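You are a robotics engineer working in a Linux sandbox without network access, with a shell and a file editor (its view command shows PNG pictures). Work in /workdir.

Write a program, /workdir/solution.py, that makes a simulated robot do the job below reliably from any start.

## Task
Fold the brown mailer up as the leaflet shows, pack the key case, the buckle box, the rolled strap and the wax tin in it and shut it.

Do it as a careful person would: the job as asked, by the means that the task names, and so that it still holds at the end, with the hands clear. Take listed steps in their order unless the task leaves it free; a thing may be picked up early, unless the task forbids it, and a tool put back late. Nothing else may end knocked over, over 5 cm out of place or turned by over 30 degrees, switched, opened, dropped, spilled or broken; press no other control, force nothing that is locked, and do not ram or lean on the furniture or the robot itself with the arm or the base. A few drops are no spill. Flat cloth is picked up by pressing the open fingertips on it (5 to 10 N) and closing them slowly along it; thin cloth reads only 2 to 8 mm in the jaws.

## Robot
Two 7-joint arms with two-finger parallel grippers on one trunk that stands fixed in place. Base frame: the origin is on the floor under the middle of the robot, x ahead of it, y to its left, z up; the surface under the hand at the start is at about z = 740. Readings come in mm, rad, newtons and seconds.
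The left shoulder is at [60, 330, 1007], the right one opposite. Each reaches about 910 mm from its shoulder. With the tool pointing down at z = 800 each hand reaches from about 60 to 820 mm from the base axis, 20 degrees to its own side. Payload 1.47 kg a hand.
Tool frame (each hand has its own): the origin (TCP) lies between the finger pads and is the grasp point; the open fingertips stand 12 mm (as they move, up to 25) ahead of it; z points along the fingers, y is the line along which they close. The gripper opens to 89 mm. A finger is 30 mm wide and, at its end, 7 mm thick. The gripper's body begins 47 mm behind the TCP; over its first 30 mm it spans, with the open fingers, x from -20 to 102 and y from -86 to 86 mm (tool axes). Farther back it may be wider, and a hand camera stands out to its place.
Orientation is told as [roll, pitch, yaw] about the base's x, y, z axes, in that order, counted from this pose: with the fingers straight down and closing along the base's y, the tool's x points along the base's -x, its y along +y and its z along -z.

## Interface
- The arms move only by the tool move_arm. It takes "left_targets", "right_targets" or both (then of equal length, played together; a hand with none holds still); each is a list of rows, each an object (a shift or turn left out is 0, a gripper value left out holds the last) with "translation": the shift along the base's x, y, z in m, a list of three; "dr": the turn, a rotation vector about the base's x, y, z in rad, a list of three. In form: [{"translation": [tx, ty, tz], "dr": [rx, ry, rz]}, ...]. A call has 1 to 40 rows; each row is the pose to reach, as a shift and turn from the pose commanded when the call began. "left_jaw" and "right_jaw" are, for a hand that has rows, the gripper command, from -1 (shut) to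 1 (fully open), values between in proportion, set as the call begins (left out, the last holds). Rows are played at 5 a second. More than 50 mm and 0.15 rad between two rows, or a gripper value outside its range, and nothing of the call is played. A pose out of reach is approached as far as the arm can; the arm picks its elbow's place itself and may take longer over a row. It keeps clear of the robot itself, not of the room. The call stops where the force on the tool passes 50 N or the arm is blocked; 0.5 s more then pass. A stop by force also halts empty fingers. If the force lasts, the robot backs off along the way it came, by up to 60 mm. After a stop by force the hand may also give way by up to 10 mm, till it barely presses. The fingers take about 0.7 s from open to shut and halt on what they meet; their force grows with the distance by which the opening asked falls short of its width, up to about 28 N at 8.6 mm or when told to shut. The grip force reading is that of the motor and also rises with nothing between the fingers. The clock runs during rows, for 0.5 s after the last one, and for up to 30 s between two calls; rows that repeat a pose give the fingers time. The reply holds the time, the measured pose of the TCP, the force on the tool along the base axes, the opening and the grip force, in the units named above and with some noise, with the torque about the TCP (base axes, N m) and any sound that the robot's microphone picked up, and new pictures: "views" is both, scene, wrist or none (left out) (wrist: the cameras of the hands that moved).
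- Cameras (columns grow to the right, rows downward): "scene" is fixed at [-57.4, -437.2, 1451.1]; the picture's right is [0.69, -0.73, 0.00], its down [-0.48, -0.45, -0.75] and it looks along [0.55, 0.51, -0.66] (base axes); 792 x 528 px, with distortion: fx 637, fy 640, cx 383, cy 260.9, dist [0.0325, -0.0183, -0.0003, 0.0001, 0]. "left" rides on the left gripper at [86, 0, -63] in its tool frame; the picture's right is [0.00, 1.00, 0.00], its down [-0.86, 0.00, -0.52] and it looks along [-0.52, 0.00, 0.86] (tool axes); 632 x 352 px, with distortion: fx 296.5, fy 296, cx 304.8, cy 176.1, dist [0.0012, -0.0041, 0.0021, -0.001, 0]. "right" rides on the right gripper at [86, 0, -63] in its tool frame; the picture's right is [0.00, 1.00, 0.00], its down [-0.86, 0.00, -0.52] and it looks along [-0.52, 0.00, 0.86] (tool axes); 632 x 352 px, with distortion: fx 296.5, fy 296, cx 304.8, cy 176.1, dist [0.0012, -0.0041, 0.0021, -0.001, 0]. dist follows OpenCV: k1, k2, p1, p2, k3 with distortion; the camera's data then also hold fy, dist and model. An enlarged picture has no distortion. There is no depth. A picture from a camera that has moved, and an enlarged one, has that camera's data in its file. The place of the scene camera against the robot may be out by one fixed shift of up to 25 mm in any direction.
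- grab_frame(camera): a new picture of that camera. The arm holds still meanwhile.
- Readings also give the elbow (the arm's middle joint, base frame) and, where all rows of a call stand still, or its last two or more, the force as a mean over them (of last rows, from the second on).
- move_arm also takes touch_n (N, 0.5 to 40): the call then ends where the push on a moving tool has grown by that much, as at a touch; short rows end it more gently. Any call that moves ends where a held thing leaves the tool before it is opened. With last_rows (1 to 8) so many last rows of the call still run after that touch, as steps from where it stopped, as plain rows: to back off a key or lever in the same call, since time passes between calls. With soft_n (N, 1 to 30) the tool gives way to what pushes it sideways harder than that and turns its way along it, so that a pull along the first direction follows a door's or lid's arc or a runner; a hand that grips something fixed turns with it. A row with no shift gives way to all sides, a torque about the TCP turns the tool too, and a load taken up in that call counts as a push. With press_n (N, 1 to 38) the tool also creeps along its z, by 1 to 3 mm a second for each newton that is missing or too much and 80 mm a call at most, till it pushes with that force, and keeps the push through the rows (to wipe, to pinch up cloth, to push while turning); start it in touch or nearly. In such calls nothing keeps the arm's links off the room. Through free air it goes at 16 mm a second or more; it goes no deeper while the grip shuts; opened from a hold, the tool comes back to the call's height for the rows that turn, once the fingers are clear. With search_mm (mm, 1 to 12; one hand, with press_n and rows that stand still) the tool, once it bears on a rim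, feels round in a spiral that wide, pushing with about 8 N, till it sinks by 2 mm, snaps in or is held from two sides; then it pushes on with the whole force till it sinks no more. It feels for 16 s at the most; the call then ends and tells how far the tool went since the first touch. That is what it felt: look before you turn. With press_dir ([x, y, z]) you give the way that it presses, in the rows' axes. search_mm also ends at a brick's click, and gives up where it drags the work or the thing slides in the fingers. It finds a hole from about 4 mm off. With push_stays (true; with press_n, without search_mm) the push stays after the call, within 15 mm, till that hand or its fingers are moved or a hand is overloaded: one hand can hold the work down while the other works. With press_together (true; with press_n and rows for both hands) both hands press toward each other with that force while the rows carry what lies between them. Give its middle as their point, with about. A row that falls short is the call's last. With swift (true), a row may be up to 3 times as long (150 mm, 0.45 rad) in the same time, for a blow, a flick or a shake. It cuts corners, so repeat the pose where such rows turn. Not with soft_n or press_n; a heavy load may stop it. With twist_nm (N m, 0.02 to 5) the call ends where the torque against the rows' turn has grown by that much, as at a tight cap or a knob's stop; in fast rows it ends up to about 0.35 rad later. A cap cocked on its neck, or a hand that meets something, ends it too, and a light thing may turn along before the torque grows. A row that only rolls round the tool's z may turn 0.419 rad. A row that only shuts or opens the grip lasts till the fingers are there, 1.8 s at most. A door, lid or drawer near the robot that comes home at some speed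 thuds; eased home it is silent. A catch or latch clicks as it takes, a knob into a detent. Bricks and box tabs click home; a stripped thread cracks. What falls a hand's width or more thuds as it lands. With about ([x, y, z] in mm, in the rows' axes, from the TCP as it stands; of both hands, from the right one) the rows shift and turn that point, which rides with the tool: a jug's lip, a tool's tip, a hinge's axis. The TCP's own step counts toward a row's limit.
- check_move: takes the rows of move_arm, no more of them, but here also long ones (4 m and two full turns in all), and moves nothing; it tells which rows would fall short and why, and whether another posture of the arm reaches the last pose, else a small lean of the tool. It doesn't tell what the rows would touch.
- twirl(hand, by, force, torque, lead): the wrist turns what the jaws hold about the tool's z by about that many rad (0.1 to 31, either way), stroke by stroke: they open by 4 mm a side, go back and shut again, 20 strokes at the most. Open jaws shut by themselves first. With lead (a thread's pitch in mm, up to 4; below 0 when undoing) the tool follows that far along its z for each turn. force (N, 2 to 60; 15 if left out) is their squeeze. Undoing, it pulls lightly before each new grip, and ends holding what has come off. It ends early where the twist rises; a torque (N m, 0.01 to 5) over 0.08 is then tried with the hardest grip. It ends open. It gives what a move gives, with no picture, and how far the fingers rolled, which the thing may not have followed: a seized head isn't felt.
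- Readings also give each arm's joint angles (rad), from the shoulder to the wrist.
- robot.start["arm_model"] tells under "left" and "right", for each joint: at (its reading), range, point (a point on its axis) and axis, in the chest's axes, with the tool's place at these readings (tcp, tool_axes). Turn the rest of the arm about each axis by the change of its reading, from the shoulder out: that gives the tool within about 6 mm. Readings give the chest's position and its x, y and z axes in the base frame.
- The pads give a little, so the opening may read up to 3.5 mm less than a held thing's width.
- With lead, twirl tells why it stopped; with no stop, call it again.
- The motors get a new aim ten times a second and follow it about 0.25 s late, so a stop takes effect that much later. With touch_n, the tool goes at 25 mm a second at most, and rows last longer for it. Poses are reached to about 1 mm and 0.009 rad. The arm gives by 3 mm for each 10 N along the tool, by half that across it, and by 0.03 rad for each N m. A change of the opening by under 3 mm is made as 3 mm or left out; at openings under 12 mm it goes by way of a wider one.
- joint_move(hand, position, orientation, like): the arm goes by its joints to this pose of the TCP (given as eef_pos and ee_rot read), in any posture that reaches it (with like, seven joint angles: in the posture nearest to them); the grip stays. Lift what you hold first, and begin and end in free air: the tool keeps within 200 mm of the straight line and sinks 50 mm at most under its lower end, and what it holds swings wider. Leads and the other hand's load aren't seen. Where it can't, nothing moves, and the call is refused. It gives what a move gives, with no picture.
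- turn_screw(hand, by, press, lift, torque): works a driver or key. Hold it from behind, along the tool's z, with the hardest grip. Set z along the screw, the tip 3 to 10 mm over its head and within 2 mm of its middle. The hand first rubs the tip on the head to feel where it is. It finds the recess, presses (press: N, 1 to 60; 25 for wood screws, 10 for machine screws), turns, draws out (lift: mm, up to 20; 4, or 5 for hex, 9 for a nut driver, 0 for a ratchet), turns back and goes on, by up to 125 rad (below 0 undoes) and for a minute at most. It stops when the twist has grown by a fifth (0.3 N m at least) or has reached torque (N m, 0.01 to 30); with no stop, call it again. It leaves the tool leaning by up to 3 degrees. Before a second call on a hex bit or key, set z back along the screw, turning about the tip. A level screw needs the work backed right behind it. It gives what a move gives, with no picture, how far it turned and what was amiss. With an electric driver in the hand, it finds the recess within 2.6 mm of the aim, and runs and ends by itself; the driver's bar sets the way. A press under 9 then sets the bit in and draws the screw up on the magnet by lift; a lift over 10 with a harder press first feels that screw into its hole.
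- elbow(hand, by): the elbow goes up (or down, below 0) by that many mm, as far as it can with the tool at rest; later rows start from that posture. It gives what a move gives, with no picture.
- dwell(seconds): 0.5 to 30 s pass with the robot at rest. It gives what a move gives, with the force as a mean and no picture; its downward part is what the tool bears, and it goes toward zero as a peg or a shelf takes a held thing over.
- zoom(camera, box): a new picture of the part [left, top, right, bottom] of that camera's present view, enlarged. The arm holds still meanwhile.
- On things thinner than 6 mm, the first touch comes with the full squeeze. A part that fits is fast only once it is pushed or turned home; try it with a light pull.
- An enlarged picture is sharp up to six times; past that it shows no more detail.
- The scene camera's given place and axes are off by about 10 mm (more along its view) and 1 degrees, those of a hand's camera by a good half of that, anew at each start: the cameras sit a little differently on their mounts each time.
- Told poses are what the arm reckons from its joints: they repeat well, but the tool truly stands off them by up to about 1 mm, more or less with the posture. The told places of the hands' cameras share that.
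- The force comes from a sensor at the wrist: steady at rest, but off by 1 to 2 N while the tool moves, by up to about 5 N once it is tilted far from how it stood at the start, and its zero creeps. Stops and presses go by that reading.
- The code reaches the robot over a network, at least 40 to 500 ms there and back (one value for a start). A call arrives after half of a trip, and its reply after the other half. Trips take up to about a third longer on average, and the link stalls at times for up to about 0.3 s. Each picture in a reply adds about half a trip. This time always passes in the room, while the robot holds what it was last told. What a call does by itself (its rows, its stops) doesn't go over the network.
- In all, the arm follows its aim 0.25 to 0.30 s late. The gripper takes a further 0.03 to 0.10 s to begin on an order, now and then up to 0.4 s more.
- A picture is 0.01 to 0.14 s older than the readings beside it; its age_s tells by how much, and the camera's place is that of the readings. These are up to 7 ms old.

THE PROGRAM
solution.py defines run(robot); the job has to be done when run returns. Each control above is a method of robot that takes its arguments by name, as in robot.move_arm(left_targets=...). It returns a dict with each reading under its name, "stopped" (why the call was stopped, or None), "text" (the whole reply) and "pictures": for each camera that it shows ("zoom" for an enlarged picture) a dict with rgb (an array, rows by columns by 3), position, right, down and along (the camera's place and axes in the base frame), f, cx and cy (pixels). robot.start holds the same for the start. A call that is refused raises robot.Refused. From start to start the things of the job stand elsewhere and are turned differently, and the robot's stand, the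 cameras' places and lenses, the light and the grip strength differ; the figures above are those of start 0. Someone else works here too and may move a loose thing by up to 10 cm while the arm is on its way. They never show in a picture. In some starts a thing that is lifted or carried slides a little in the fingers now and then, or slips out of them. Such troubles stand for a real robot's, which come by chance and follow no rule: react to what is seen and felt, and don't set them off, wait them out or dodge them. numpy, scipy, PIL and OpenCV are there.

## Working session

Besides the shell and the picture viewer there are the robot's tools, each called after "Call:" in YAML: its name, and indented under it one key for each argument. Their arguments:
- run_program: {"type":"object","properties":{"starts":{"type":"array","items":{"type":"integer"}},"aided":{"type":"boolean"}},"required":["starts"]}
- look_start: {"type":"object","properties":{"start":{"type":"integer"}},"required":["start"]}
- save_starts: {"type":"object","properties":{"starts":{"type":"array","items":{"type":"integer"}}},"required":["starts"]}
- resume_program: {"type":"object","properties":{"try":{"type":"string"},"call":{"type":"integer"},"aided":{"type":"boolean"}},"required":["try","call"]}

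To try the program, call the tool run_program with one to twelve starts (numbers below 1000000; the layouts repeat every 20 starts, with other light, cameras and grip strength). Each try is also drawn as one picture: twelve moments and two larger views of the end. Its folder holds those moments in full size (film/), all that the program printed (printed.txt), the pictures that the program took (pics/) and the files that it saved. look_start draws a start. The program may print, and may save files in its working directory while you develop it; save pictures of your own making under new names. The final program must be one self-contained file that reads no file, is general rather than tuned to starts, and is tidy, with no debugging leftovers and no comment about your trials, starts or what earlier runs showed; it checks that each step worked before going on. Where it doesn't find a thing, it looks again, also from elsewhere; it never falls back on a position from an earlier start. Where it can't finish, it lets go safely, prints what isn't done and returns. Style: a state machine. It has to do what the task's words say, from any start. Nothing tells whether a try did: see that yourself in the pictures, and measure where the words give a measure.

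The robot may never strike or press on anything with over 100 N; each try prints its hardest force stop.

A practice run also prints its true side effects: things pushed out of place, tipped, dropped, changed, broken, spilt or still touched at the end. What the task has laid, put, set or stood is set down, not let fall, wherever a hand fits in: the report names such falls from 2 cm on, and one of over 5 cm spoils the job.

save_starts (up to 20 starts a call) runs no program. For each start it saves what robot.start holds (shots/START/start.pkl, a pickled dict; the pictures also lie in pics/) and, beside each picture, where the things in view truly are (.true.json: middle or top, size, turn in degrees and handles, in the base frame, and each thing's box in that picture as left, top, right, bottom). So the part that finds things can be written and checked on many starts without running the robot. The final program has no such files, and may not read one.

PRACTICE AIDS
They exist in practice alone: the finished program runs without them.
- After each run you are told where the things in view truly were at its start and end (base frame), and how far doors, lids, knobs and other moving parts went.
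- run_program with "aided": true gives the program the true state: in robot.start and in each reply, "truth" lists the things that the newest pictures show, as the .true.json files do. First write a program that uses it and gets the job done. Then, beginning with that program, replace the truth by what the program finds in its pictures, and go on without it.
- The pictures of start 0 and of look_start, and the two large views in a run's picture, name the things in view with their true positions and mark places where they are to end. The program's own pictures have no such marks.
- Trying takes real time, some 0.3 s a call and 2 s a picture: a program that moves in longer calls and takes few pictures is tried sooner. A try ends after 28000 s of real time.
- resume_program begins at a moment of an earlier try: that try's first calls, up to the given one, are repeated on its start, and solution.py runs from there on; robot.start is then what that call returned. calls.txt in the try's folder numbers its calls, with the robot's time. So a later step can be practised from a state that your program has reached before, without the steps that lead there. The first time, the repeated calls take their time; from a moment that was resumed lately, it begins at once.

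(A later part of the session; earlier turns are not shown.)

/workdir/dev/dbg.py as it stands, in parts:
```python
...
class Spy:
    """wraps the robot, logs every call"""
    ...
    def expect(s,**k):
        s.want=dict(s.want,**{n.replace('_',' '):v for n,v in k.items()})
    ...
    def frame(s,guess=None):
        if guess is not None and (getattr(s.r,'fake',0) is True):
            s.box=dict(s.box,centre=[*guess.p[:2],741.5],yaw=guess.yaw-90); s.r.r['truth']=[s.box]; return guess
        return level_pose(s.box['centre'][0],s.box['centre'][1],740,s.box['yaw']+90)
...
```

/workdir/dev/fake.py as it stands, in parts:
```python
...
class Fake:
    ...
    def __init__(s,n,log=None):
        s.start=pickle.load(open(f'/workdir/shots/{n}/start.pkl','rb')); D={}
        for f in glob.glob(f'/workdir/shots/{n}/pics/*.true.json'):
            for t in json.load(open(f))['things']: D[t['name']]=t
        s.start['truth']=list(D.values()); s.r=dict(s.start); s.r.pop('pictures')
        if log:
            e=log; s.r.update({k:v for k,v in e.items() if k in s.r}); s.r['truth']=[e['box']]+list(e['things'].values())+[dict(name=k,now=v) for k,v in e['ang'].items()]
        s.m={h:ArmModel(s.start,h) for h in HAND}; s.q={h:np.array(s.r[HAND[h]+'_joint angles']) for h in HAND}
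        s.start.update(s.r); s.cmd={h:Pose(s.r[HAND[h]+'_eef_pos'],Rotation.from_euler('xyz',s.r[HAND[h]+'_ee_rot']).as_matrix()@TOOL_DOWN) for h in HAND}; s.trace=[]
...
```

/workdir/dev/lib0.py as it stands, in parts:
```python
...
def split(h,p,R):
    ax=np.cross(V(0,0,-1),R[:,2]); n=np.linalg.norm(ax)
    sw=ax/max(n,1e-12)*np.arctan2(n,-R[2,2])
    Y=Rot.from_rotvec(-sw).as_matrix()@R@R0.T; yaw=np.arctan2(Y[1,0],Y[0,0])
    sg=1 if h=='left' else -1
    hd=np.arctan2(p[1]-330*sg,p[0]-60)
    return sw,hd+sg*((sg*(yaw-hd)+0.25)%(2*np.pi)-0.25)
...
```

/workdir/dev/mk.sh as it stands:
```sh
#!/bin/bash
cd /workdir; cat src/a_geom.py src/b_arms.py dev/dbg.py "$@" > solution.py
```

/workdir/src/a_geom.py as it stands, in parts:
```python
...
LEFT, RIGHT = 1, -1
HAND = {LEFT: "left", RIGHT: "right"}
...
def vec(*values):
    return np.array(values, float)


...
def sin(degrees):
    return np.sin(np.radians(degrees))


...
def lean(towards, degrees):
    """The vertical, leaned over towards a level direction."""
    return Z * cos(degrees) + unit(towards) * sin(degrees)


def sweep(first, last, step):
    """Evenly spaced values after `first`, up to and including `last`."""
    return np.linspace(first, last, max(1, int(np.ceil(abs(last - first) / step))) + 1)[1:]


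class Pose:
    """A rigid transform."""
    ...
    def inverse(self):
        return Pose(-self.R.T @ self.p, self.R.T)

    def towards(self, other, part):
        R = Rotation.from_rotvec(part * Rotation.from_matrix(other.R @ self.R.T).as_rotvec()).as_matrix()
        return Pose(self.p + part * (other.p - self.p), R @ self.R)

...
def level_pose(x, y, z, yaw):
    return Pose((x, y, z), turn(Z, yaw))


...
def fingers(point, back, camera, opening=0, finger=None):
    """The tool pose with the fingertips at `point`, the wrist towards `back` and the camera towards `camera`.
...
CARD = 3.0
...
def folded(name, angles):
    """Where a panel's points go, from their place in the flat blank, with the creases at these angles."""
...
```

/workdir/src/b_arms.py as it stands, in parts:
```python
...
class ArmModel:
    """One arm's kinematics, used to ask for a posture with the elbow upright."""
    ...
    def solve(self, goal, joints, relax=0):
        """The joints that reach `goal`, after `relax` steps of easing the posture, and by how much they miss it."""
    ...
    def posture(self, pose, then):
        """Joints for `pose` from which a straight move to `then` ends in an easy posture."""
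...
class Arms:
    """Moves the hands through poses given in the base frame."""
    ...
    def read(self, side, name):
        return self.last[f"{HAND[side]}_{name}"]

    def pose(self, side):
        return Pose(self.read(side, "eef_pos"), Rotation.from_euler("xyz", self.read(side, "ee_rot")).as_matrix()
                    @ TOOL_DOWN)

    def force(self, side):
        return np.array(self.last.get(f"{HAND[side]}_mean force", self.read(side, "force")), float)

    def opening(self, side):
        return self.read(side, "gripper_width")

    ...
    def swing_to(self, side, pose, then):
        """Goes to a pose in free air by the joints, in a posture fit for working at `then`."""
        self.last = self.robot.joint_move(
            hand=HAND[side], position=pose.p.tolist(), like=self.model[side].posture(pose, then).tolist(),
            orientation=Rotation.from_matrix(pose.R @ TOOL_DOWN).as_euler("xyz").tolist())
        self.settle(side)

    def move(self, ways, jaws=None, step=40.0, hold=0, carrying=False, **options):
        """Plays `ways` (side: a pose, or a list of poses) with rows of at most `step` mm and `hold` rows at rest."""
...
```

View /workdir/pics/leaf.png

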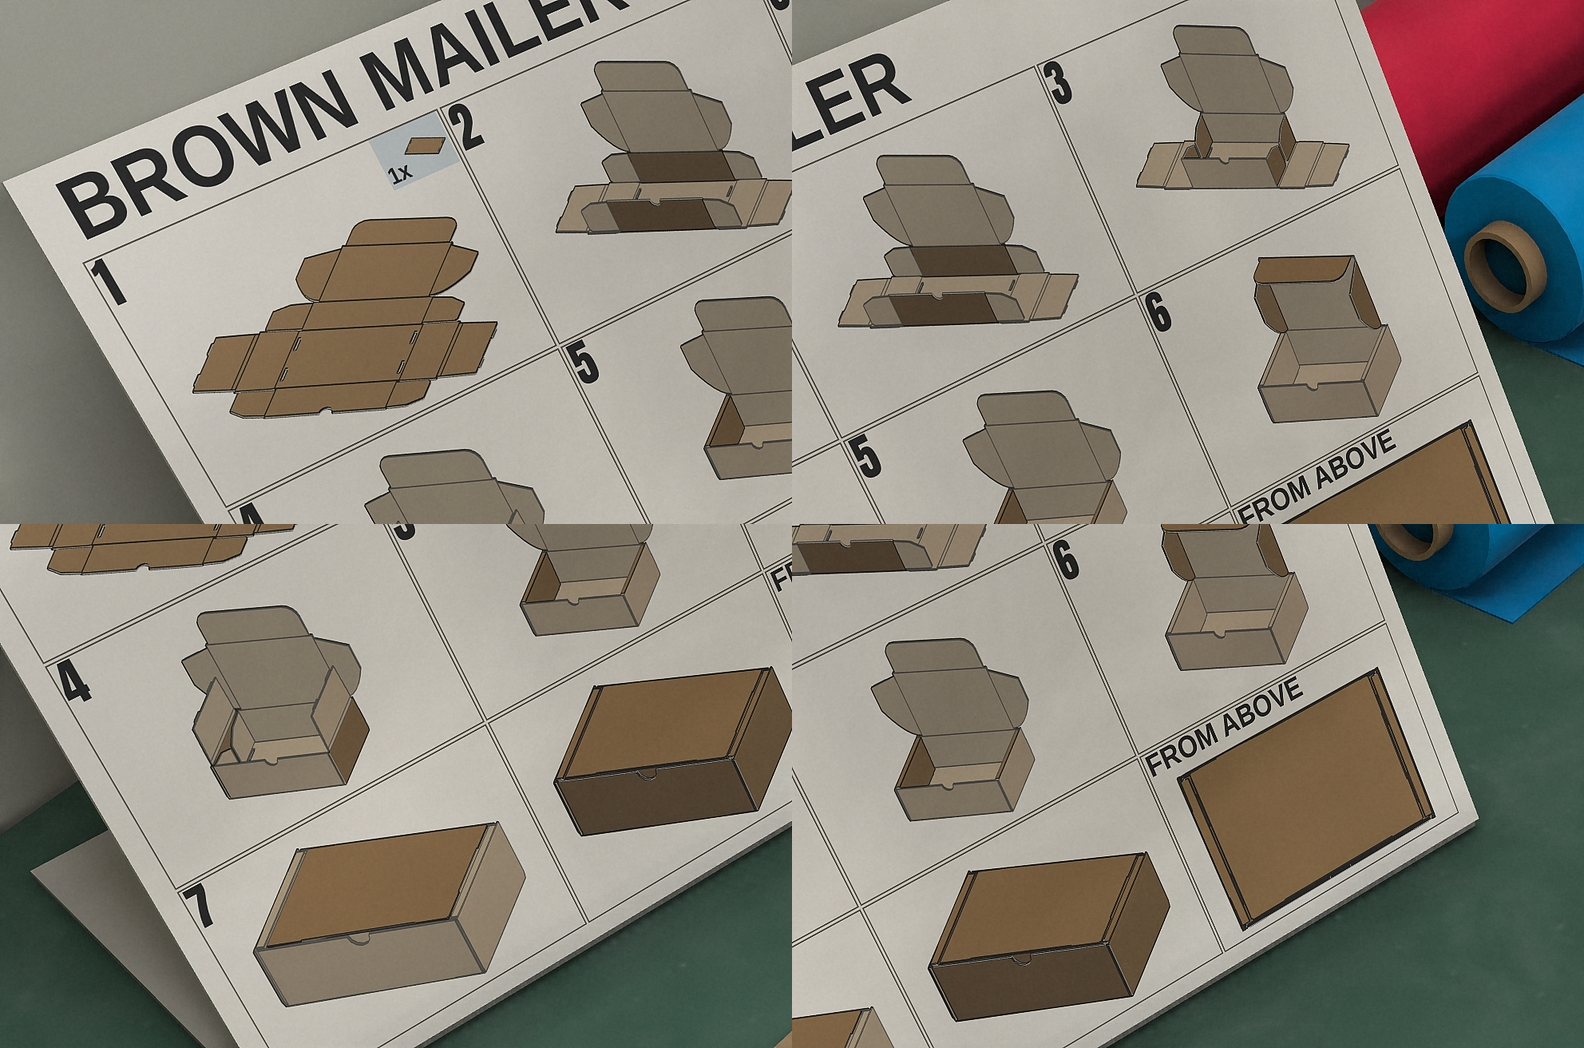

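View /workdir/pics/grip.png

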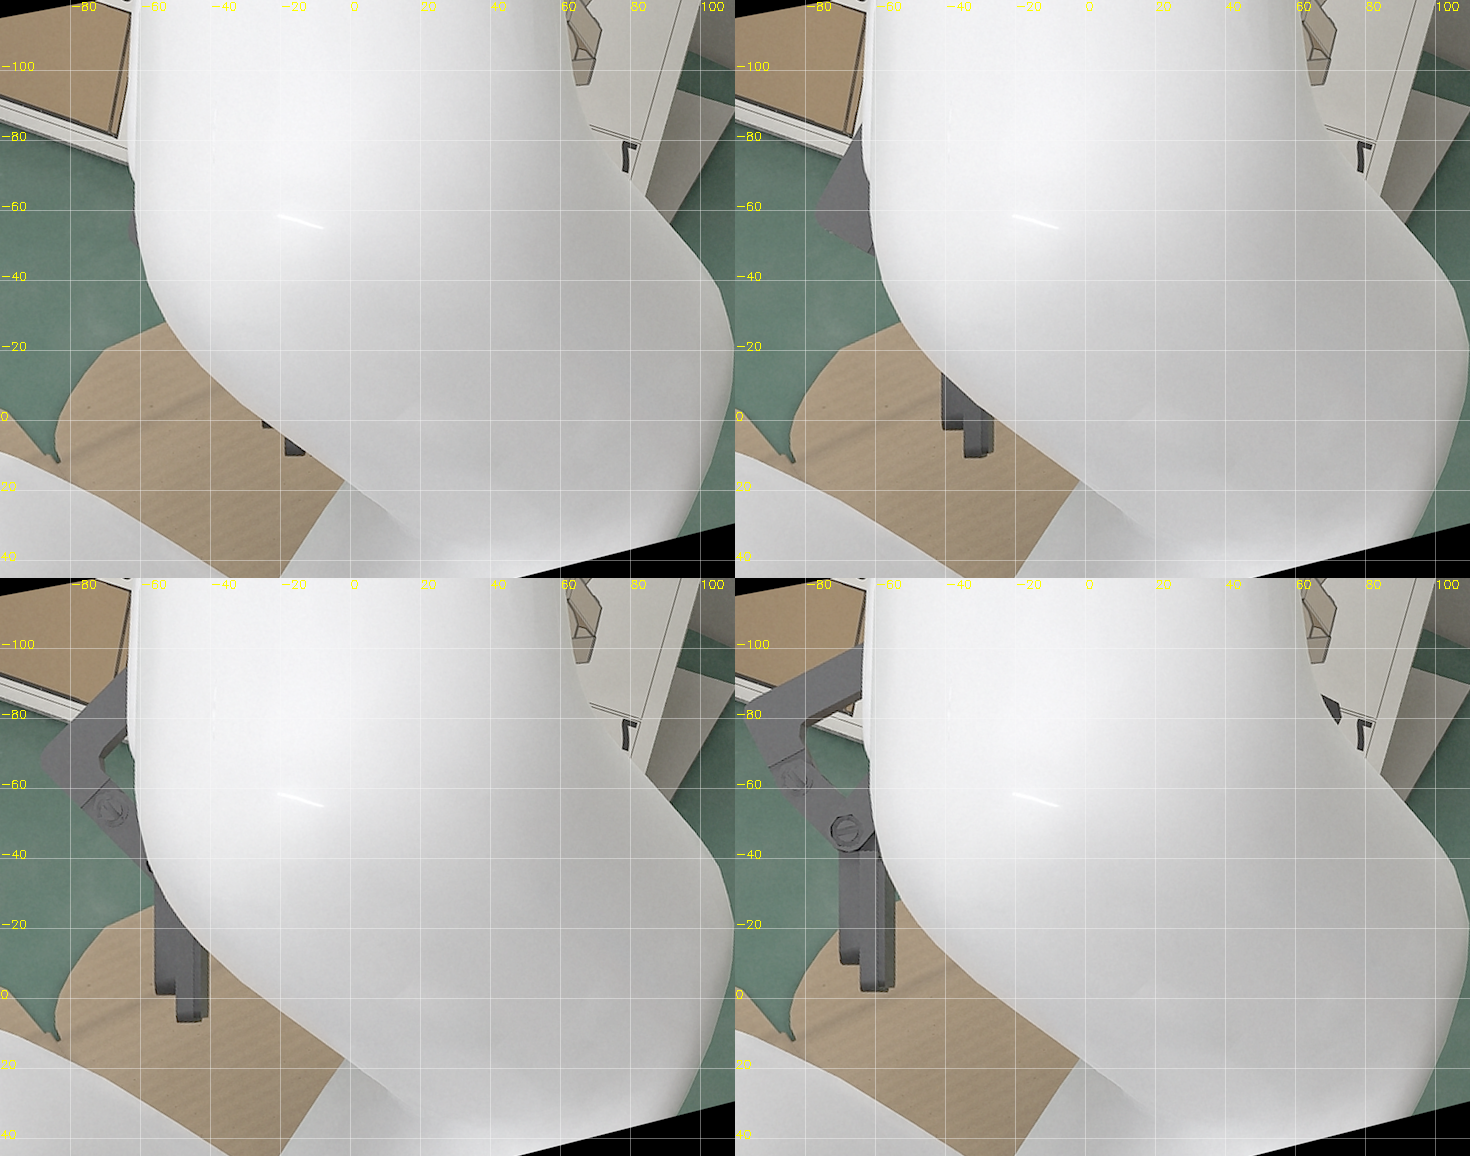

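```bash
cd /workdir; cat > dev/c2.py <<'EOF'
GOODS={ # length, width, height, set-down place (X, Y, yaw), pushed to Y, grip height
 'key case':(75,50,19,(15,-26,0),-58,4),
 'buckle box':(60,40,20,(-19,30,0),63,4),
 'rolled strap':(52,52,20,(27,22,-12),None,4),
 'wax tin':(44,44,18,(-24,5,0),None,8)}
def goods_grip(name):
    L,W,H,(x,y,yaw),to,low=GOODS[name]; p=np.interp(x,[-10,27],[0,17])
    return fingers(vec(0,0,low+15.5*sin(p)),lean(-X,p),-X,W)
def pack(robot,A,F,name,first):
    robot.tag=name.split()[-1]; L,W,H,(x,y,yaw),to,low=GOODS[name]; t=robot.things[name]
    heading=np.degrees(np.arctan2(t['centre'][1]+330,t['centre'][0]-60))
    a=t['yaw']; a-=180*np.round((a+180-heading-70)/180)
    I=level_pose(t['centre'][0],t['centre'][1],749,a); grip=goods_grip(name)
    D=F@level_pose(x,y,CARD,yaw); side=F@level_pose(min(x,0),-215,85,yaw)
    if first: A.swing_to(RIGHT,I@grip+Z*150,side@grip)
    A.move({RIGHT:[I@grip+Z*85,I@grip+Z*30]},jaws={RIGHT:W+20},hold=1)
    A.move({RIGHT:I@grip},step=10,hold=2); free=A.force(RIGHT)
    A.move({RIGHT:I@grip},jaws={RIGHT:0},hold=3)
    A.move({RIGHT:I@grip+Z*35},step=10,hold=3,carrying=True); print('weight',free-A.force(RIGHT),A.opening(RIGHT),A.read(RIGHT,'finger_force'))
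    A.move({RIGHT:[side@grip,D@grip+Z*82,D@grip+Z*10]},step=25,hold=2,carrying=True)
    A.move({RIGHT:D@grip-Z*3},step=1.5,touch_n=3,carrying=True); print('down',(A.pose(RIGHT).p-(D@grip).p)@F.R,A.force(RIGHT))
    at=A.pose(RIGHT)+Z*0.5
    A.move({RIGHT:at},jaws={RIGHT:W+5},hold=3)
    A.move({RIGHT:[at+Z*25,at+Z*90]},step=15)
    if to:
        way=np.sign(to); p=np.interp(x,[-16,15],[0,12])
        def pusher(y,z): return F@fingers(vec(max(x,-16),y-way*(W/2+15.5),z+15*sin(p)),lean(-X,p),Y,16)
        A.move({RIGHT:[F@Pose(vec(-30,0,130),(F.inverse()@at).R),F@Pose(vec(-30,0,130),(F.inverse()@pusher(0,0)).R),pusher(y-way*6,32)]},jaws={RIGHT:16},hold=1)
        A.move({RIGHT:pusher(y-way*6,6)},step=4,touch_n=5)
        A.move({RIGHT:[pusher(to,6)]},step=4,hold=2)
        A.move({RIGHT:[pusher(to-way*5,6),pusher(to-way*5,100)]},step=25)
    A.move({RIGHT:Pose(F(vec(-30,-215,130)),A.aim[RIGHT].R)},views='wrist')
    print(name,F.inverse()(robot.things[name]['centre']),robot.things[name]['yaw']-F.yaw)
def wings(robot,A,F):
    robot.tag='wings'
    def grip(s,g,a=0,up=0): return F@folded(HAND[s]+' wing',{'back':89.4,'lid':a,HAND[s]+' wing':g})@fingers(vec(212.5+up,s*126,1.5),X,s*Y)
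    for s in HAND:
        A.swing_to(s,grip(s,0,0,70)+F.R@vec(0,s*30,0),grip(s,60))
    A.move({s:[grip(s,0,0,45),grip(s,0)] for s in HAND},jaws={LEFT:30,RIGHT:30},step=20,hold=1)
    A.move({s:grip(s,0) for s in HAND},jaws={LEFT:0,RIGHT:0},hold=3)
    for g0,g1 in((0,50),(50,100)):
        robot.expect(left_wing=g1,right_wing=g1)
        A.move({s:[grip(s,g) for g in sweep(g0,g1,5)] for s in HAND},hold=2)
    for a0,a1 in((0,25),(25,48)):
        robot.expect(lid=a1)
        A.move({s:[grip(s,100,a) for a in sweep(a0,a1,3)] for s in HAND},hold=2,views='wrist')
    robot.expect(left_wing=90,right_wing=90)
    A.move({s:[grip(s,g,48) for g in sweep(100,90,3)] for s in HAND},hold=3)
    A.move({s:grip(s,90,48) for s in HAND},jaws={LEFT:14,RIGHT:14},hold=3)
    A.move({s:grip(s,90,48,45) for s in HAND},step=10,hold=1,views='both')
EOF
cat > dev/t10.py <<'EOF'
def run(robot):
    robot=Spy(robot); A=Arms(robot); F=robot.frame()
    A.move({LEFT:[A.aim[LEFT]+Z*20,Pose(F(vec(-20,260,160)),A.aim[LEFT].R)],RIGHT:[A.aim[RIGHT]+Z*20,Pose(F(vec(-20,-230,160)),A.aim[RIGHT].R)]},views='both')
    for i,name in enumerate(GOODS): pack(robot,A,robot.frame(),name,i==0)
EOF
dev/mk.sh dev/c1.py dev/c2.py dev/t10.py; PL=1 LIM=5 Q=R python3 dev/fake.py 11 046 51
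```

```text
0 t486  L[-1 -1 -1]w0 R[-0 0 -0]w0 (458,211,-0) 18/0 LT=87 LI=92 LO=90 front=89 back=89 RFE=90 RBE=90 RO=90 RT=89 RI=91Traceback (most recent call last):
  File "/workdir/dev/fake.py", line 66, in <module>
    G['run'](f)
    ~~~~~~~~^^^
  File "<string>", line 626, in run
  File "<string>", line 582, in pack
KeyError: 'key case'
```

```bash
cd /workdir; python3 -c "
import pickle
L=pickle.load(open('runs/046_start11/log.pkl','rb')); e=L[-1]; print(e['things'].keys()); print(e['text'])
"; sed -i "s/s.r\['truth'\]=\[e\['box'\]\]+list(e\['things'\].values())/s.r['truth']=[e['box']]+list({**{k:v for k,v in D.items() if 'mailer' not in k},**e['things']}.values())/; s/s.r\['truth'\]=\[s.box\]/s.r['truth']=[s.box]/" dev/fake.py;  PL=1 LIM=5 Q=R python3 dev/fake.py 11 046 51
```

```text
dict_keys(['brown mailer inside', 'buckle box', 'rolled strap', 'spares board'])
t: 485.7
left_eef_pos: [437.5, 264.8, 861.3]
left_ee_rot: [0.007, -0.326, -1.26]
left_force: [-1.0, -1.2, -0.7]
left_moment: [0.14, -0.15, 0.05]
left_gripper_width: 0.0
left_finger_force: 18.3
left_joint angles: [-0.054, -0.182, 0.112, 2.611, 0.545, 0.656, 1.513]
left_elbow: [58.9, 323.8, 1304.9]
right_eef_pos: [454.2, 105.9, 896.2]
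right_ee_rot: [0.002, 0.3, -2.829]
right_force: [-0.3, 0.0, -0.2]
right_moment: [0.0, -0.04, 0.0]
right_gripper_width: 0.0
right_finger_force: 18.7
right_joint angles: [1.347, 0.344, -0.506, 1.951, 0.002, 0.634, 0.572]
right_elbow: [116.1, -196.9, 1267.0]
left joints allow a turn about the tool's z of: [4.712, -1.571]
chest position: [-0.2, -0.0, 1006.9]
chest axes: [[1.0, 0.0, 0.0001], [0.0, 1.0, 0.0], [-0.0001, 0.0, 1.0]]
0 t486  L[-1 -1 -1]w0 R[-0 0 -0]w0 (458,211,-0) 18/0 LT=87 LI=92 LO=90 front=89 back=89 RFE=90 RBE=90 RO=90 RT=89 RI=91
weight [0. 0. 0.] 0.0 18.7
down [ 0.  0. -3.] [-0.3  0.  -0.2]
key case [-138.2 -418.8   18. ] 64.0
weight [0. 0. 0.] 0.0 18.7
down [ 0.  0. -3.] [-0.3  0.  -0.2]
buckle box [ -56.3 -461.2   19. ] 64.0
weight [0. 0. 0.] 0.0 18.7
down [ 0.  0. -3.] [-0.3  0.  -0.2]
rolled strap [ -14.2 -373.9   19. ] 64.0
weight [0. 0. 0.] 0.0 18.7
down [-0. -0. -3.] [-0.3  0.  -0.2]
wax tin [ -94. -328.   18.] 64.0
left min [-0.3, -0.4, -0.2, 2.6, 0.3, 0.7, 1.2] max [-0.1, -0.2, 0.1, 2.7, 0.5, 1.0, 1.6]
right min [0.2, -0.0, -0.6, 1.1, -0.6, 0.6, -2.7] max [1.4, 1.0, 0.4, 2.4, 0.0, 1.2, 0.6]
t 609
8 case R.plate/floor -1@9; R.plate/table 2@9
9 case R.plate/floor 2@1
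11 case R.knuck/lid 5@20
12 case R.plate/floor 3@7
21 box R.plate/floor 1@9; R.plate/table 4@9
22 box R.plate/floor 2@1; R.plate/table 5@1
25 box R.plate/floor 3@7; R.link/front 3@7
33 strap R.blackbox/lid 5@30
34 strap R.plate/floor -1@9; R.plate/table 2@9
35 strap R.plate/floor 2@1
43 tin R.plate/floor 4@9
r 0  start [1.3, 0.3, -0.5, 2.0, 0.0, 0.6, 0.6]
r 2 case joint [0.3, -0.1, 0.1, 2.2, -0.2, 1.1, -1.0]
r 3 case move_ [0.3, 0.1, 0.1, 2.4, -0.3, 0.7, -0.9]
r 7 case move_ [0.6, 0.8, 0.4, 1.5, -0.5, 0.8, -2.2]
r 11 case move_ [0.9, 0.8, 0.1, 1.3, -0.3, 0.8, -0.7]
r 15 case move_ [0.5, 0.2, 0.1, 2.1, -0.2, 0.6, -1.1]
r 20 box move_ [0.8, 1.0, 0.3, 1.2, -0.3, 1.1, -2.3]
r 24 box move_ [0.9, 0.8, 0.1, 1.4, -0.1, 1.0, -0.9]
r 28 box move_ [0.6, 0.4, 0.1, 1.9, -0.0, 0.9, -1.2]
r 30 strap move_ [0.6, 0.6, -0.1, 1.8, -0.2, 0.9, -0.8]
r 33 strap move_ [0.9, 0.9, 0.2, 1.3, -0.5, 0.8, -1.9]
r 37 strap move_ [0.5, 0.2, 0.2, 2.1, -0.4, 0.6, -2.3]
r 38 tin move_ [0.4, 0.2, 0.0, 2.3, -0.0, 0.7, -1.0]
r 42 tin move_ [0.7, 0.9, 0.3, 1.3, -0.3, 1.0, -2.3]
r 46 tin move_ [0.3, 0.4, 0.4, 1.9, -0.2, 0.9, -2.7]
```

```bash
cd /workdir; cat > dev/t10.py <<'EOF'
def run(robot):
    robot=Spy(robot); A=Arms(robot); F=robot.frame()
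    for k,c in {'key case':(456,-230,758),'buckle box':(547,-245,759),'rolled strap':(560,-149,759),'wax tin':(470,-130,758)}.items(): robot.things.setdefault(k,dict(centre=c,yaw=82))
    A.move({LEFT:[A.aim[LEFT]+Z*20,Pose(F(vec(-20,260,160)),A.aim[LEFT].R)],RIGHT:[A.aim[RIGHT]+Z*20,Pose(F(vec(-20,-230,160)),A.aim[RIGHT].R)]},views='both')
    for i,name in enumerate(GOODS): pack(robot,A,robot.frame(),name,i==0)
    F=robot.frame()
    A.move({RIGHT:F@fingers(vec(10,0,100),lean(-X,12),-X,60)},views='both')
    for name in GOODS: print(name,F.inverse()(robot.things[name]['centre']),robot.things[name]['yaw']-F.yaw)
EOF
dev/mk.sh dev/c1.py dev/c2.py dev/t10.py; python3 dev/fake.py 11 046 51 | tail -4
```

```text
wax tin [ -94. -328.   18.] 64.0
left min [-0.3, -0.4, -0.2, 2.6, 0.3, 0.7, 1.2] max [-0.1, -0.2, 0.1, 2.7, 0.5, 1.0, 1.6]
right min [0.2, -0.0, -0.6, 1.1, -0.6, 0.6, -2.7] max [1.4, 1.0, 0.4, 2.4, 0.0, 1.2, 0.6]
t 611
```

Call:
resume_program:
  try: "046_start11"
  call: 196
  aided: true

```text
start 11: the program ran to its end; ended at 608 s after 47 calls; force stops 0; side effects: none; picture: runs/047_start11/film.png
truly, at the start (base frame, mm): brown mailer middle [425.0, 232.0, 741.0], turned -107.0 degrees; key case middle [456.0, -230.0, 758.0], turned 82.0 degrees; brown mailer inside top [428.0, 231.0, 743.0], turned -107.0 degrees; buckle box middle [547.0, -245.0, 759.0], turned 82.0 degrees; rolled strap middle [560.0, -149.0, 759.0], turned 82.0 degrees; wax tin middle [470.0, -130.0, 758.0], turned 82.0 degrees; spares board middle [513.0, -195.0, 744.0], turned 82.0 degrees; brown mailer back wall middle [516.0, 203.0, 741.0], turned to -0.0 degrees (shut 90.0, open 0.0); brown mailer right outer wall middle [384.0, 103.0,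 741.0], turned to 0.0 degrees (shut 90.0, open 0.0); brown mailer front wall middle [334.0, 261.0, 741.0], turned to 0.0 degrees (shut 90.0, open 0.0); brown mailer right back ear middle [476.0, 81.0, 741.0], turned to 0.0 degrees (shut 90.0, open 0.0); brown mailer right front ear middle [296.0, 138.0, 741.0], turned to -0.0 degrees (shut 90.0, open 0.0); brown mailer right wall top middle [374.0, 70.0, 741.0], turned to 0.0 degrees (shut 90.0, open 0.0); brown mailer left outer wall middle [465.0, 361.0, 741.0], turned to 0.0 degrees (shut 90.0, open 0.0); brown mailer right inner wall middle [363.0, 37.0, 741.0], turned to 0.0 degrees (shut 90.0, open 0.0); brown mailer left back ear middle [553.0, 326.0, 741.0], turned to 0.0 degrees (shut 90.0, open 0.0)
truly, at the end (base frame, mm): brown mailer middle [458.0, 210.0, 741.0], turned -72.0 degrees; key case middle [493.0, 159.0, 752.0], turned -161.0 degrees; brown mailer inside top [462.0, 211.0, 743.0], turned -72.0 degrees; buckle box middle [419.0, 265.0, 753.0], turned -161.0 degrees; rolled strap middle [472.0, 237.0, 753.0], turned -174.0 degrees; wax tin middle [432.0, 207.0, 752.0], turned -162.0 degrees; brown mailer lid middle [520.0, 231.0, 867.0], turned to 0.0 degrees (shut 90.0, open 0.0); brown mailer back wall middle [519.0, 230.0, 773.0], turned to 89.4 degrees (shut 90.0, open 0.0); brown mailer front wall middle [397.0, 190.0, 773.0], turned to 89.4 degrees (shut 90.0, open 0.0); brown mailer right wall top middle [489.0, 115.0, 805.0], turned to 88.6 degrees (shut 90.0, open 0.0); brown mailer tuck flap middle [521.0, 231.0, 957.0], turned to -0.0 degrees (shut 90.0, open 0.0); brown mailer left wall top middle [427.0, 305.0, 805.0], turned to 87.2 degrees (shut 90.0, open 0.0); brown mailer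 right inner wall middle [488.0, 119.0, 774.0], turned to 90.7 degrees (shut 90.0, open 0.0); brown mailer right lid wing middle [556.0, 121.0, 868.0], turned to 0.0 degrees (shut 90.0, open 0.0); brown mailer left inner wall middle [428.0, 302.0, 774.0], turned to 92.2 degrees (shut 90.0, open 0.0); brown mailer left lid wing middle [483.0, 340.0, 868.0], turned to 1.1 degrees (shut 90.0, open 0.0)
truly, parts that move: brown mailer back wall turns from 90 (shut) to 0 (open) degrees: -0 at the start, -0 to 89.4 on the way, 89.4 at the end; brown mailer right outer wall turns from 90 (shut) to 0 (open) degrees: 0 at the start, 0 to 90.4 on the way, 89.6 at the end; brown mailer front wall turns from 90 (shut) to 0 (open) degrees: 0 at the start, 0 to 89.4 on the way, 89.4 at the end; brown mailer right back ear turns from 90 (shut) to 0 (open) degrees: 0 at the start, 0 to 90 on the way, 89.6 at the end; brown mailer right front ear turns from 90 (shut) to 0 (open) degrees: -0 at the start, -0 to 90 on the way, 89.6 at the end; brown mailer right wall top turns from 90 (shut) to 0 (open) degrees: 0 at the start, 0 to 88.6 on the way, 88.6 at the end; brown mailer left outer wall turns from 90 (shut) to 0 (open) degrees: 0 at the start, 0 to 90.1 on the way, 89.6 at the end; brown mailer right inner wall turns from 90 (shut) to 0 (open) degrees: 0 at the start, 0 to 109.1 on the way, 90.7 at the end
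0 t486  L[-1 -1 -1]w0 R[-0 0 -0]w0 (458,211,-0) 18/0 LT=87 LI=92 LO=90 LFE=90 LBE=90 front=89 RFE=90 back=89 RI=91
1 t488  L[-1 -1 -1]w0 R[-0 0 -0]w0 (458,211,-0) 18/0 RT=89 RO=90 RBE=90
weight [0.1 0.1 0.3] 49.9 24.7
8 t507 case L[-1 -0 -1]w0 R[-0 0 0]w50 (458,211,-0) 18/0  STOP stopped in row 9 (right hand): the force on the tool changed by as much as was asked; the commanded pose now l
down [0.1 0.8 0.3] [-0.1  0.2  0.2]
13 t520 case L[-1 -0 -1]w0 R[-0 0 -0]w16 (458,210,-0) 18/0 
key case [ 16.6 -59.   12. ] -180.0
weight [0.2 0.  0. ] 40.0 24.7
21 t541 box L[-1 -1 -1]w0 R[-0 -0 0]w40 (458,210,-0) 18/0  STOP stopped in row 9 (right hand): the force on the tool changed by as much as was asked; the commanded pose now l
down [0.2 0.1 0.3] [-0.2 -0.3  0.1]
buckle box [-19.8  62.1  13. ] -180.0
weight [0.1 0.1 0.3] 52.1 24.8
33 t572 strap L[-1 -1 -1]w0 R[0 -2 7]w52 (458,210,-0) 18/0 
34 t574 strap L[-1 -1 -1]w0 R[-0 -0 -0]w52 (458,210,-0) 18/0  STOP stopped in row 8 (right hand): the force on the tool changed by as much as was asked; the commanded pose now l
down [ 1.2 -0.6  8.6] [-0.2 -0.1 -0.4]
rolled strap [21.7 21.4 13. ] -192.0
weight [0.1 0.1 0.3] 44.0 25.0
43 t599 tin L[-1 -0 -0]w0 R[0 0 0]w44 (458,210,-0) 18/0  STOP stopped in row 9 (right hand): the force on the tool changed by as much as was asked; the commanded pose now l
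down [-1.  -0.   0.4] [0.  0.1 0. ]
wax tin [-25.7   5.2  12. ] -180.0
key case [ 17.5 -59.3  12. ] -179.0
buckle box [-20.1  64.4  13. ] -179.0
rolled strap [21.7 21.4 13. ] -192.0
wax tin [-25.7   5.2  12. ] -180.0
```

```bash
cd /workdir; python3 dev/view.py run=047 views=front,side,top s=1.5 at='(0,0,90)' 33 34; ls runs/047_start11/pics
```

```text
33 strap {'left top': 87.2, 'left wing': 1.1, 'left inner': 92.2, 'left outer': 89.6, 'left front ear': 89.6, 'left back ear': 89.6, 'front': 89.4, 'right front ear': 89.6, 'back': 89.4, 'right inner': 90.7, 'right top': 88.6, 'right outer': 89.6, 'right back ear': 89.6}
   L tip [-19.2 253.1 136.1] []
   R tip [29.  21.8 27.4] [(3.8, 'blackbox', 'lid')]
   gap (np.float64(141.5), 'plate1', 'knuck1')
34 strap {'left top': 87.2, 'left wing': 1.1, 'left inner': 92.2, 'left outer': 89.6, 'left front ear': 89.6, 'left back ear': 89.6, 'front': 89.4, 'right front ear': 89.6, 'back': 89.4, 'right inner': 90.7, 'right top': 88.6, 'right outer': 89.6, 'right back ear': 89.6}
   L tip [-19.1 253.  136. ] []
   R tip [28.4 21.4 20.2] []
   gap (np.float64(143.4), 'plate1', 'knuck1')
246_left.json
246_left.png
246_right.json
246_right.png
246_scene.json
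246_scene.png
261_right.json
261_right.png
275_right.json
275_right.png
285_right.json
285_right.png
295_right.json
295_right.png
296_right.json
296_right.png
296_scene.json
296_scene.png
```

View /workdir/pics/v.png

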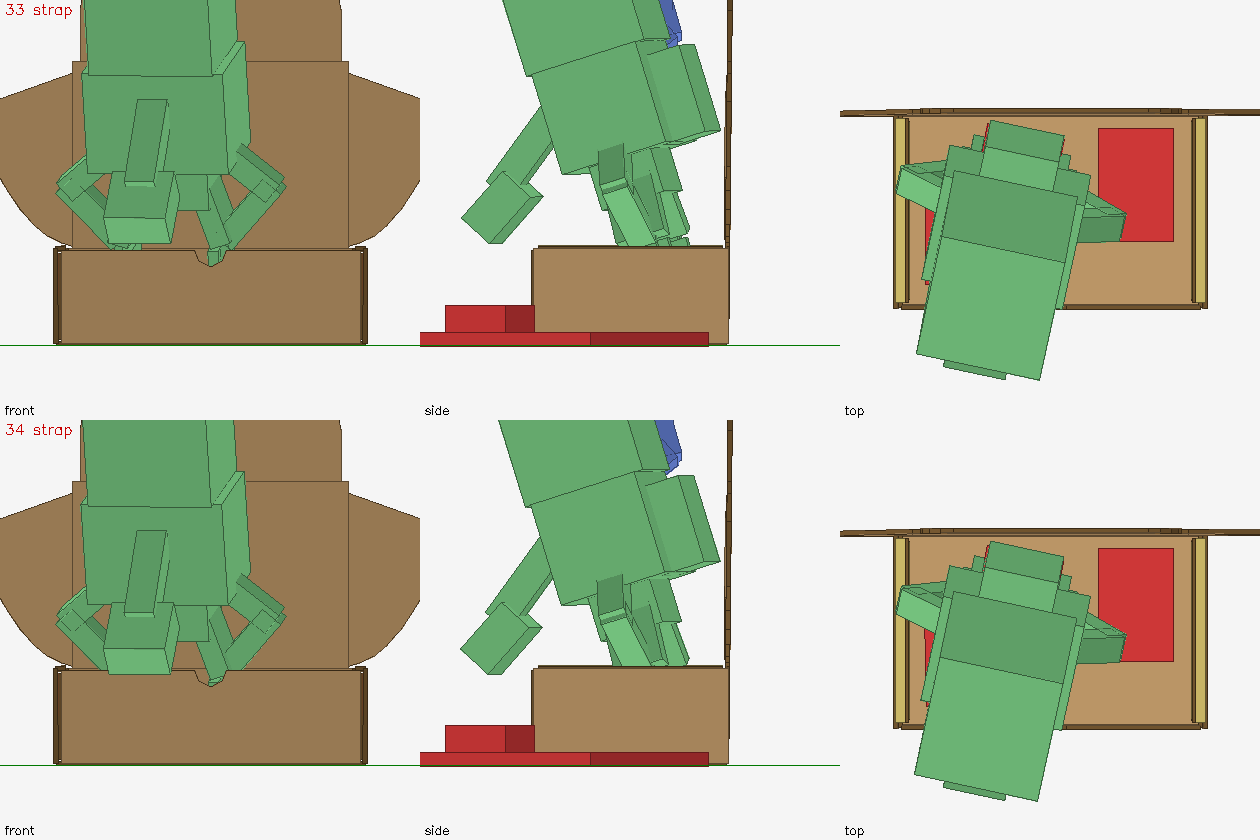

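```bash
cd /workdir; python3 -c "
from PIL import Image
import numpy as np
a=[np.array(Image.open('runs/047_start11/pics/%s.png'%n).convert('RGB')) for n in('296_right','246_right')]
Image.fromarray(np.hstack(a)).save('pics/m0.png')"
sed -i "s/(27,22,-12)/(28,14,-12)/" dev/c2.py
cat > dev/t11.py <<'EOF'
def run(robot):
    robot=Spy(robot); A=Arms(robot); F=robot.frame()
    A.move({RIGHT:Pose(F(vec(-60,-150,160)),A.aim[RIGHT].R)})
    G=level_pose(490,170,740,42)
    grip=fingers(vec(-64,-25,30),Z,-Y); up=Z
    A.swing_to(RIGHT,F@(grip+up*110),F@grip)
    A.move({RIGHT:[F@(grip+up*50),F@grip]},jaws={RIGHT:26},step=20)
    A.move({RIGHT:F@grip},jaws={RIGHT:0},hold=3)
    A.move({RIGHT:[F.towards(G,f)@grip for f in sweep(0,1,0.1)]},step=10,hold=1)
    A.move({RIGHT:G@grip},jaws={RIGHT:16},hold=2)
    A.move({RIGHT:[G@(grip+up*70),G@(grip+vec(0,-170,200))],LEFT:[A.aim[LEFT]+Z*40,Pose(G(vec(20,200,260)),A.aim[LEFT].R)]})
    wings(robot,A,robot.frame(G))
EOF
dev/mk.sh dev/c1.py dev/c2.py dev/t11.py; PL=1 LIM=5 Q=LR python3 dev/fake.py 11 047 47
```

```text
0 t608  L[-1 -1 -1]w0 R[-0 -0 -0]w48 (458,210,-0) 18/0 LT=87 LI=92 LO=90 LFE=90 LBE=90 front=89 RFE=90 back=89 RI=91 RT=89 RO=90 RBE=90
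9 t638 wings L[-1 -0 -1]w0 R[-0 -0 -0]w16 (490,170,0) 42/0  right hand out of reach 32
10 t639 wings L[-1 -0 -1]w30 R[-0 -0 -0]w30 (490,170,0) 42/0  right hand out of reach row 0 by 29 q=[0.65, 1.1, 0.0, 0.36, -0.0, 1.66, 1.49]
11 t641 wings L[-1 -0 -1]w0 R[-0 -0 -0]w0 (490,170,0) 42/0  right hand out of reach row 0 by 15 q=[0.67, 1.18, -0.0, 0.36, 0.0, 1.6, 1.51]
12 t644 wings L[-1 -0 -1]w0 R[-0 -0 -0]w0 (490,170,0) 42/0 LW=50 RW=50 right hand out of reach row 0 by 13 q=[0.68, 1.18, -0.01, 0.36, 0.01, 1.6, 1.6]
13 t647 wings L[-1 -0 -1]w0 R[-0 -0 -0]w0 (490,170,0) 42/0 LW=100 RW=100 right hand out of reach row 8 by 10 q=[0.93, 0.94, -0.45, 0.85, 0.36, 1.43, 3.05]
left min [-0.4, -1.4, -1.3, 2.2, -1.4, 1.0, -3.0] max [2.1, -0.4, 0.0, 2.7, 0.4, 1.8, 1.5]
right min [0.4, 0.2, -1.0, 0.4, -0.4, 0.1, -2.5] max [1.6, 1.2, 0.4, 2.1, 2.2, 1.7, 3.1]
t 658
4  R.plate/front -2@1; R.rib/front 5@1
5  R.plate/front -5@1; R.plate/r front ear -5@11; R.plate/r inner -5@9; R.plate/r top -5@9; R.plate/r outer -5@11; R.rib/front -4@3; R.rib/r inner -4@11
6  R.rib/r inner -3@1
7  R.plate/r inner -2@1; R.plate/r top -2@1; R.plate/r outer -2@1; R.plate/r front ear 2@1
11 wings L.plate/l wing -2@1; R.plate/r wing -2@1; L.rib/l wing 5@1
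12 wings R.plate/r wing -5@6; L.plate/l wing -5@8; R.rib/r wing -1@10; L.rib/l wing -0@10
14 wings L.plate/l wing -3@9; R.plate/r wing -3@9; L.rib/l wing 4@9; R.rib/r wing 4@9
16 wings L.plate/l wing -5@4; R.plate/r wing -5@4; L.rib/l wing 2@4; R.rib/r wing 2@4
l 0  start [-0.3, -0.4, -0.2, 2.6, 0.3, 1.0, 1.2]
l 8 wings joint [1.7, -1.4, -1.0, 2.2, -1.0, 1.9, -3.1]
l 12 wings move_ [1.8, -1.3, -1.2, 2.3, -1.1, 1.6, -2.1]
l 13 wings move_ [1.8, -1.1, -1.3, 2.3, -1.0, 1.5, -1.3]
l 14 wings move_ [1.8, -0.9, -1.2, 2.6, -1.3, 1.4, -0.9]
l 15 wings move_ [2.1, -0.5, -1.3, 2.7, -1.4, 1.4, -0.5]
r 0  start [0.7, 0.7, 0.3, 1.4, -0.4, 0.9, -2.2]
r 1  move_ [0.4, 0.2, 0.4, 2.1, -0.3, 0.7, -2.5]
r 2  joint [1.0, 0.5, -0.0, 1.5, 0.0, 1.1, 2.2]
r 5  move_ [0.8, 0.6, 0.0, 1.7, -0.0, 0.8, 1.7]
r 7  move_ [0.6, 0.4, -0.0, 1.4, 0.0, 1.3, 1.4]
r 9 wings joint [0.6, 1.0, 0.0, 0.6, -0.0, 1.6, 1.5]
r 12 wings move_ [0.7, 1.0, -0.1, 0.7, 0.1, 1.5, 2.4]
r 13 wings move_ [1.1, 1.0, -0.9, 0.8, 0.7, 1.5, 3.1]
r 14 wings move_ [1.6, 0.7, -1.0, 1.8, 0.9, 0.6, 2.7]
r 15 wings move_ [1.5, 0.6, -0.7, 2.0, 2.2, 0.2, 1.4]
```

View /workdir/pics/m0.png

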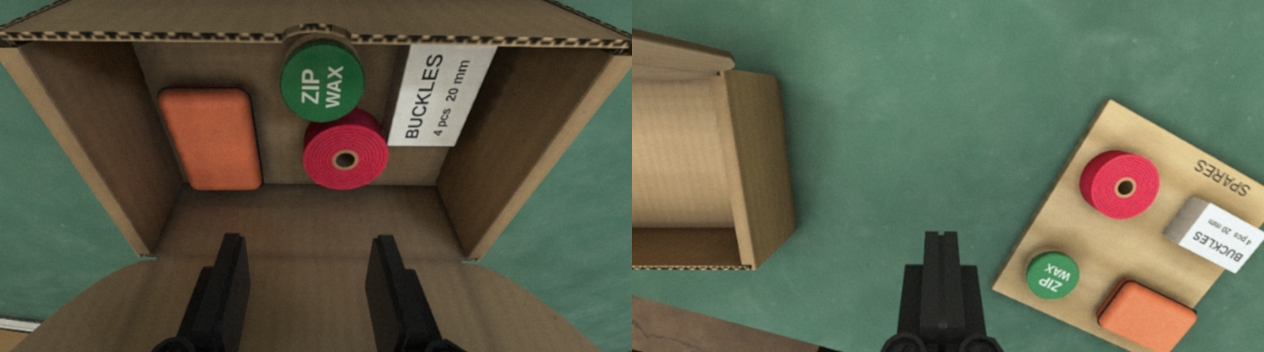

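```bash
cd /workdir; cat > dev/search.py <<'EOF'
import pickle,sys,itertools
exec(open('/workdir/src/a_geom.py').read()); exec(open('/workdir/src/b_arms.py').read())
np.set_printoptions(precision=2,suppress=True,linewidth=200)
start=pickle.load(open('/workdir/shots/11/start.pkl','rb')); M={s:ArmModel(start,s) for s in HAND}
def track(s,poses,then):
    m=M[s]; q=m.posture(poses[0],then); Q=[]; worst=0
    for P in poses:
        q,e=m.solve(P,q); worst=max(worst,e); Q.append(q)
    Q=np.array(Q); return worst,Q
if __name__=='__main__':
    print(M[1].range.T)
    for x,y,psi in itertools.product((440,470,500),(110,140,170),(30,45,60)):
        F=level_pose(x,y,740,psi); out=''
        for s in HAND:
            def grip(g,a=0,up=0): return F@folded(HAND[s]+' wing',{'back':89.4,'lid':a,HAND[s]+' wing':g})@fingers(vec(212.5+up,s*126,1.5),X,s*Y)
            P=[grip(0,0,45),grip(0)]+[grip(g) for g in sweep(0,100,20)]+[grip(100,a) for a in sweep(0,48,12)]+[grip(90,48,45)]
            w,Q=track(s,P,grip(50))
            out+=f' | {HAND[s][0]} err {w:.0f} q7 {Q[:,6].min():.2f}..{Q[:,6].max():.2f} q4 {Q[:,3].min():.2f}..{Q[:,3].max():.2f} q6 {Q[:,5].min():.2f} q2 {Q[:,1].min():.1f} q3 {np.abs(Q[:,2]).max():.1f}'
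        print(x,y,psi,out)
EOF
python3 dev/search.py
```

```text
[[-3.05 -2.02 -3.05 -0.05 -3.05 -1.66 -3.05]
 [ 3.05  2.06  3.05  3.16  3.05  3.11  3.05]]
440 110 30  | l err 281 q7 1.59..3.00 q4 2.28..2.79 q6 1.26 q2 -2.0 q3 1.7 | r err 75 q7 1.64..3.00 q4 1.33..2.68 q6 -0.58 q2 0.1 q3 1.2
440 110 45  | l err 5 q7 -3.00..-0.49 q4 2.39..2.61 q6 0.99 q2 -0.9 q3 1.1 | r err 35 q7 1.46..3.00 q4 1.08..2.59 q6 -0.70 q2 0.2 q3 1.4
440 110 60  | l err 7 q7 -3.00..-0.40 q4 2.29..2.62 q6 0.95 q2 -0.6 q3 0.7 | r err 0 q7 0.87..2.96 q4 0.77..2.29 q6 0.12 q2 0.2 q3 0.7
440 140 30  | l err 267 q7 1.85..3.00 q4 2.33..2.88 q6 1.02 q2 -2.0 q3 1.8 | r err 75 q7 1.67..3.00 q4 1.20..2.58 q6 -0.54 q2 0.2 q3 1.2
440 140 45  | l err 5 q7 -3.00..-0.49 q4 2.40..2.68 q6 1.03 q2 -1.1 q3 1.1 | r err 39 q7 1.49..3.00 q4 0.89..2.56 q6 -0.61 q2 0.3 q3 1.2
440 140 60  | l err 5 q7 -3.00..-0.42 q4 2.39..2.64 q6 0.95 q2 -0.7 q3 0.8 | r err 784 q7 1.25..3.00 q4 -0.00..0.36 q6 1.69 q2 1.1 q3 0.4
440 170 30  | l err 31 q7 -3.00..-0.65 q4 2.23..2.92 q6 1.95 q2 -1.8 q3 1.3 | r err 78 q7 1.70..3.00 q4 1.04..2.30 q6 0.16 q2 0.6 q3 1.3
440 170 45  | l err 7 q7 -3.00..-0.47 q4 2.39..2.74 q6 1.13 q2 -1.2 q3 1.1 | r err 46 q7 1.51..3.00 q4 0.50..2.49 q6 -0.55 q2 0.3 q3 0.9
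440 170 60  | l err 4 q7 -3.00..-0.43 q4 2.49..2.65 q6 0.97 q2 -0.8 q3 0.9 | r err 783 q7 1.28..3.00 q4 -0.00..0.79 q6 1.41 q2 0.9 q3 0.5
470 110 30  | l err 25 q7 -3.00..-0.53 q4 2.13..2.69 q6 1.63 q2 -1.6 q3 1.4 | r err 68 q7 1.62..3.00 q4 1.15..2.62 q6 -0.56 q2 0.2 q3 1.1
470 110 45  | l err 6 q7 -3.00..-0.54 q4 2.30..2.54 q6 0.97 q2 -0.9 q3 1.2 | r err 29 q7 1.44..3.00 q4 0.82..2.51 q6 -0.64 q2 0.3 q3 1.4
470 110 60  | l err 12 q7 -3.00..-0.46 q4 2.25..2.53 q6 0.94 q2 -0.6 q3 0.8 | r err 775 q7 1.19..3.00 q4 -0.00..0.39 q6 1.66 q2 1.1 q3 0.4
470 140 30  | l err 33 q7 -3.00..-0.62 q4 2.13..2.78 q6 1.83 q2 -1.7 q3 1.3 | r err 72 q7 1.65..3.00 q4 1.00..2.53 q6 -0.51 q2 0.2 q3 1.1
470 140 45  | l err 7 q7 -3.00..-0.52 q4 2.30..2.61 q6 1.03 q2 -1.1 q3 1.2 | r err 981 q7 1.45..3.00 q4 -0.00..0.36 q6 1.69 q2 1.1 q3 0.9
470 140 60  | l err 7 q7 -3.00..-0.47 q4 2.35..2.55 q6 0.94 q2 -0.7 q3 0.9 | r err 30 q7 0.92..2.93 q4 0.66..2.14 q6 0.02 q2 0.3 q3 0.8
470 170 30  | l err 221 q7 2.06..3.00 q4 2.27..2.89 q6 0.94 q2 -2.0 q3 1.8 | r err 79 q7 1.68..3.00 q4 0.77..2.43 q6 -0.47 q2 0.3 q3 1.1
470 170 45  | l err 9 q7 -3.00..-0.49 q4 2.30..2.68 q6 1.12 q2 -1.2 q3 1.2 | r err 43 q7 1.48..3.00 q4 0.42..2.40 q6 -0.52 q2 0.4 q3 0.9
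470 170 60  | l err 5 q7 -3.00..-0.47 q4 2.44..2.56 q6 0.95 q2 -0.8 q3 1.0 | r err 765 q7 1.26..3.00 q4 -0.00..0.36 q6 1.60 q2 1.1 q3 0.4
500 110 30  | l err 47 q7 -3.00..-0.59 q4 2.04..2.64 q6 1.61 q2 -1.5 q3 1.4 | r err 63 q7 1.60..3.00 q4 0.91..2.54 q6 -0.54 q2 0.2 q3 1.0
500 110 45  | l err 7 q7 -3.00..-0.60 q4 2.20..2.48 q6 0.96 q2 -1.0 q3 1.4 | r err 20 q7 1.39..3.00 q4 0.42..2.41 q6 -0.57 q2 0.3 q3 1.3
500 110 60  | l err 21 q7 -3.00..-0.54 q4 2.20..2.44 q6 0.93 q2 -0.5 q3 1.0 | r err 772 q7 1.17..3.00 q4 -0.00..0.36 q6 1.61 q2 1.1 q3 0.3
500 140 30  | l err 309 q7 2.18..3.00 q4 2.16..2.75 q6 0.73 q2 -2.0 q3 1.7 | r err 72 q7 1.64..3.00 q4 0.66..2.46 q6 -0.49 q2 0.3 q3 1.0
500 140 45  | l err 9 q7 -3.00..-0.57 q4 2.20..2.55 q6 1.00 q2 -1.1 q3 1.3 | r err 902 q7 1.42..3.00 q4 -0.00..0.41 q6 1.59 q2 1.1 q3 0.7
500 140 60  | l err 10 q7 -3.00..-0.53 q4 2.30..2.45 q6 0.93 q2 -0.6 q3 1.1 | r err 53 q7 1.20..2.95 q4 0.17..2.16 q6 -0.24 q2 0.4 q3 1.1
500 170 30  | l err 284 q7 2.11..3.00 q4 2.17..2.81 q6 0.79 q2 -2.0 q3 1.7 | r err 1013 q7 1.69..3.00 q4 -0.00..2.12 q6 1.66 q2 1.2 q3 2.3
500 170 45  | l err 299 q7 1.50..3.00 q4 2.18..2.65 q6 1.29 q2 -2.0 q3 1.7 | r err 53 q7 1.46..3.00 q4 0.44..2.32 q6 -0.45 q2 0.4 q3 0.8
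500 170 60  | l err 6 q7 -3.00..-0.52 q4 2.36..2.48 q6 0.94 q2 -0.7 q3 1.1 | r err 780 q7 1.23..3.00 q4 -0.00..0.12 q6 1.71 q2 1.3 q3 0.3
```

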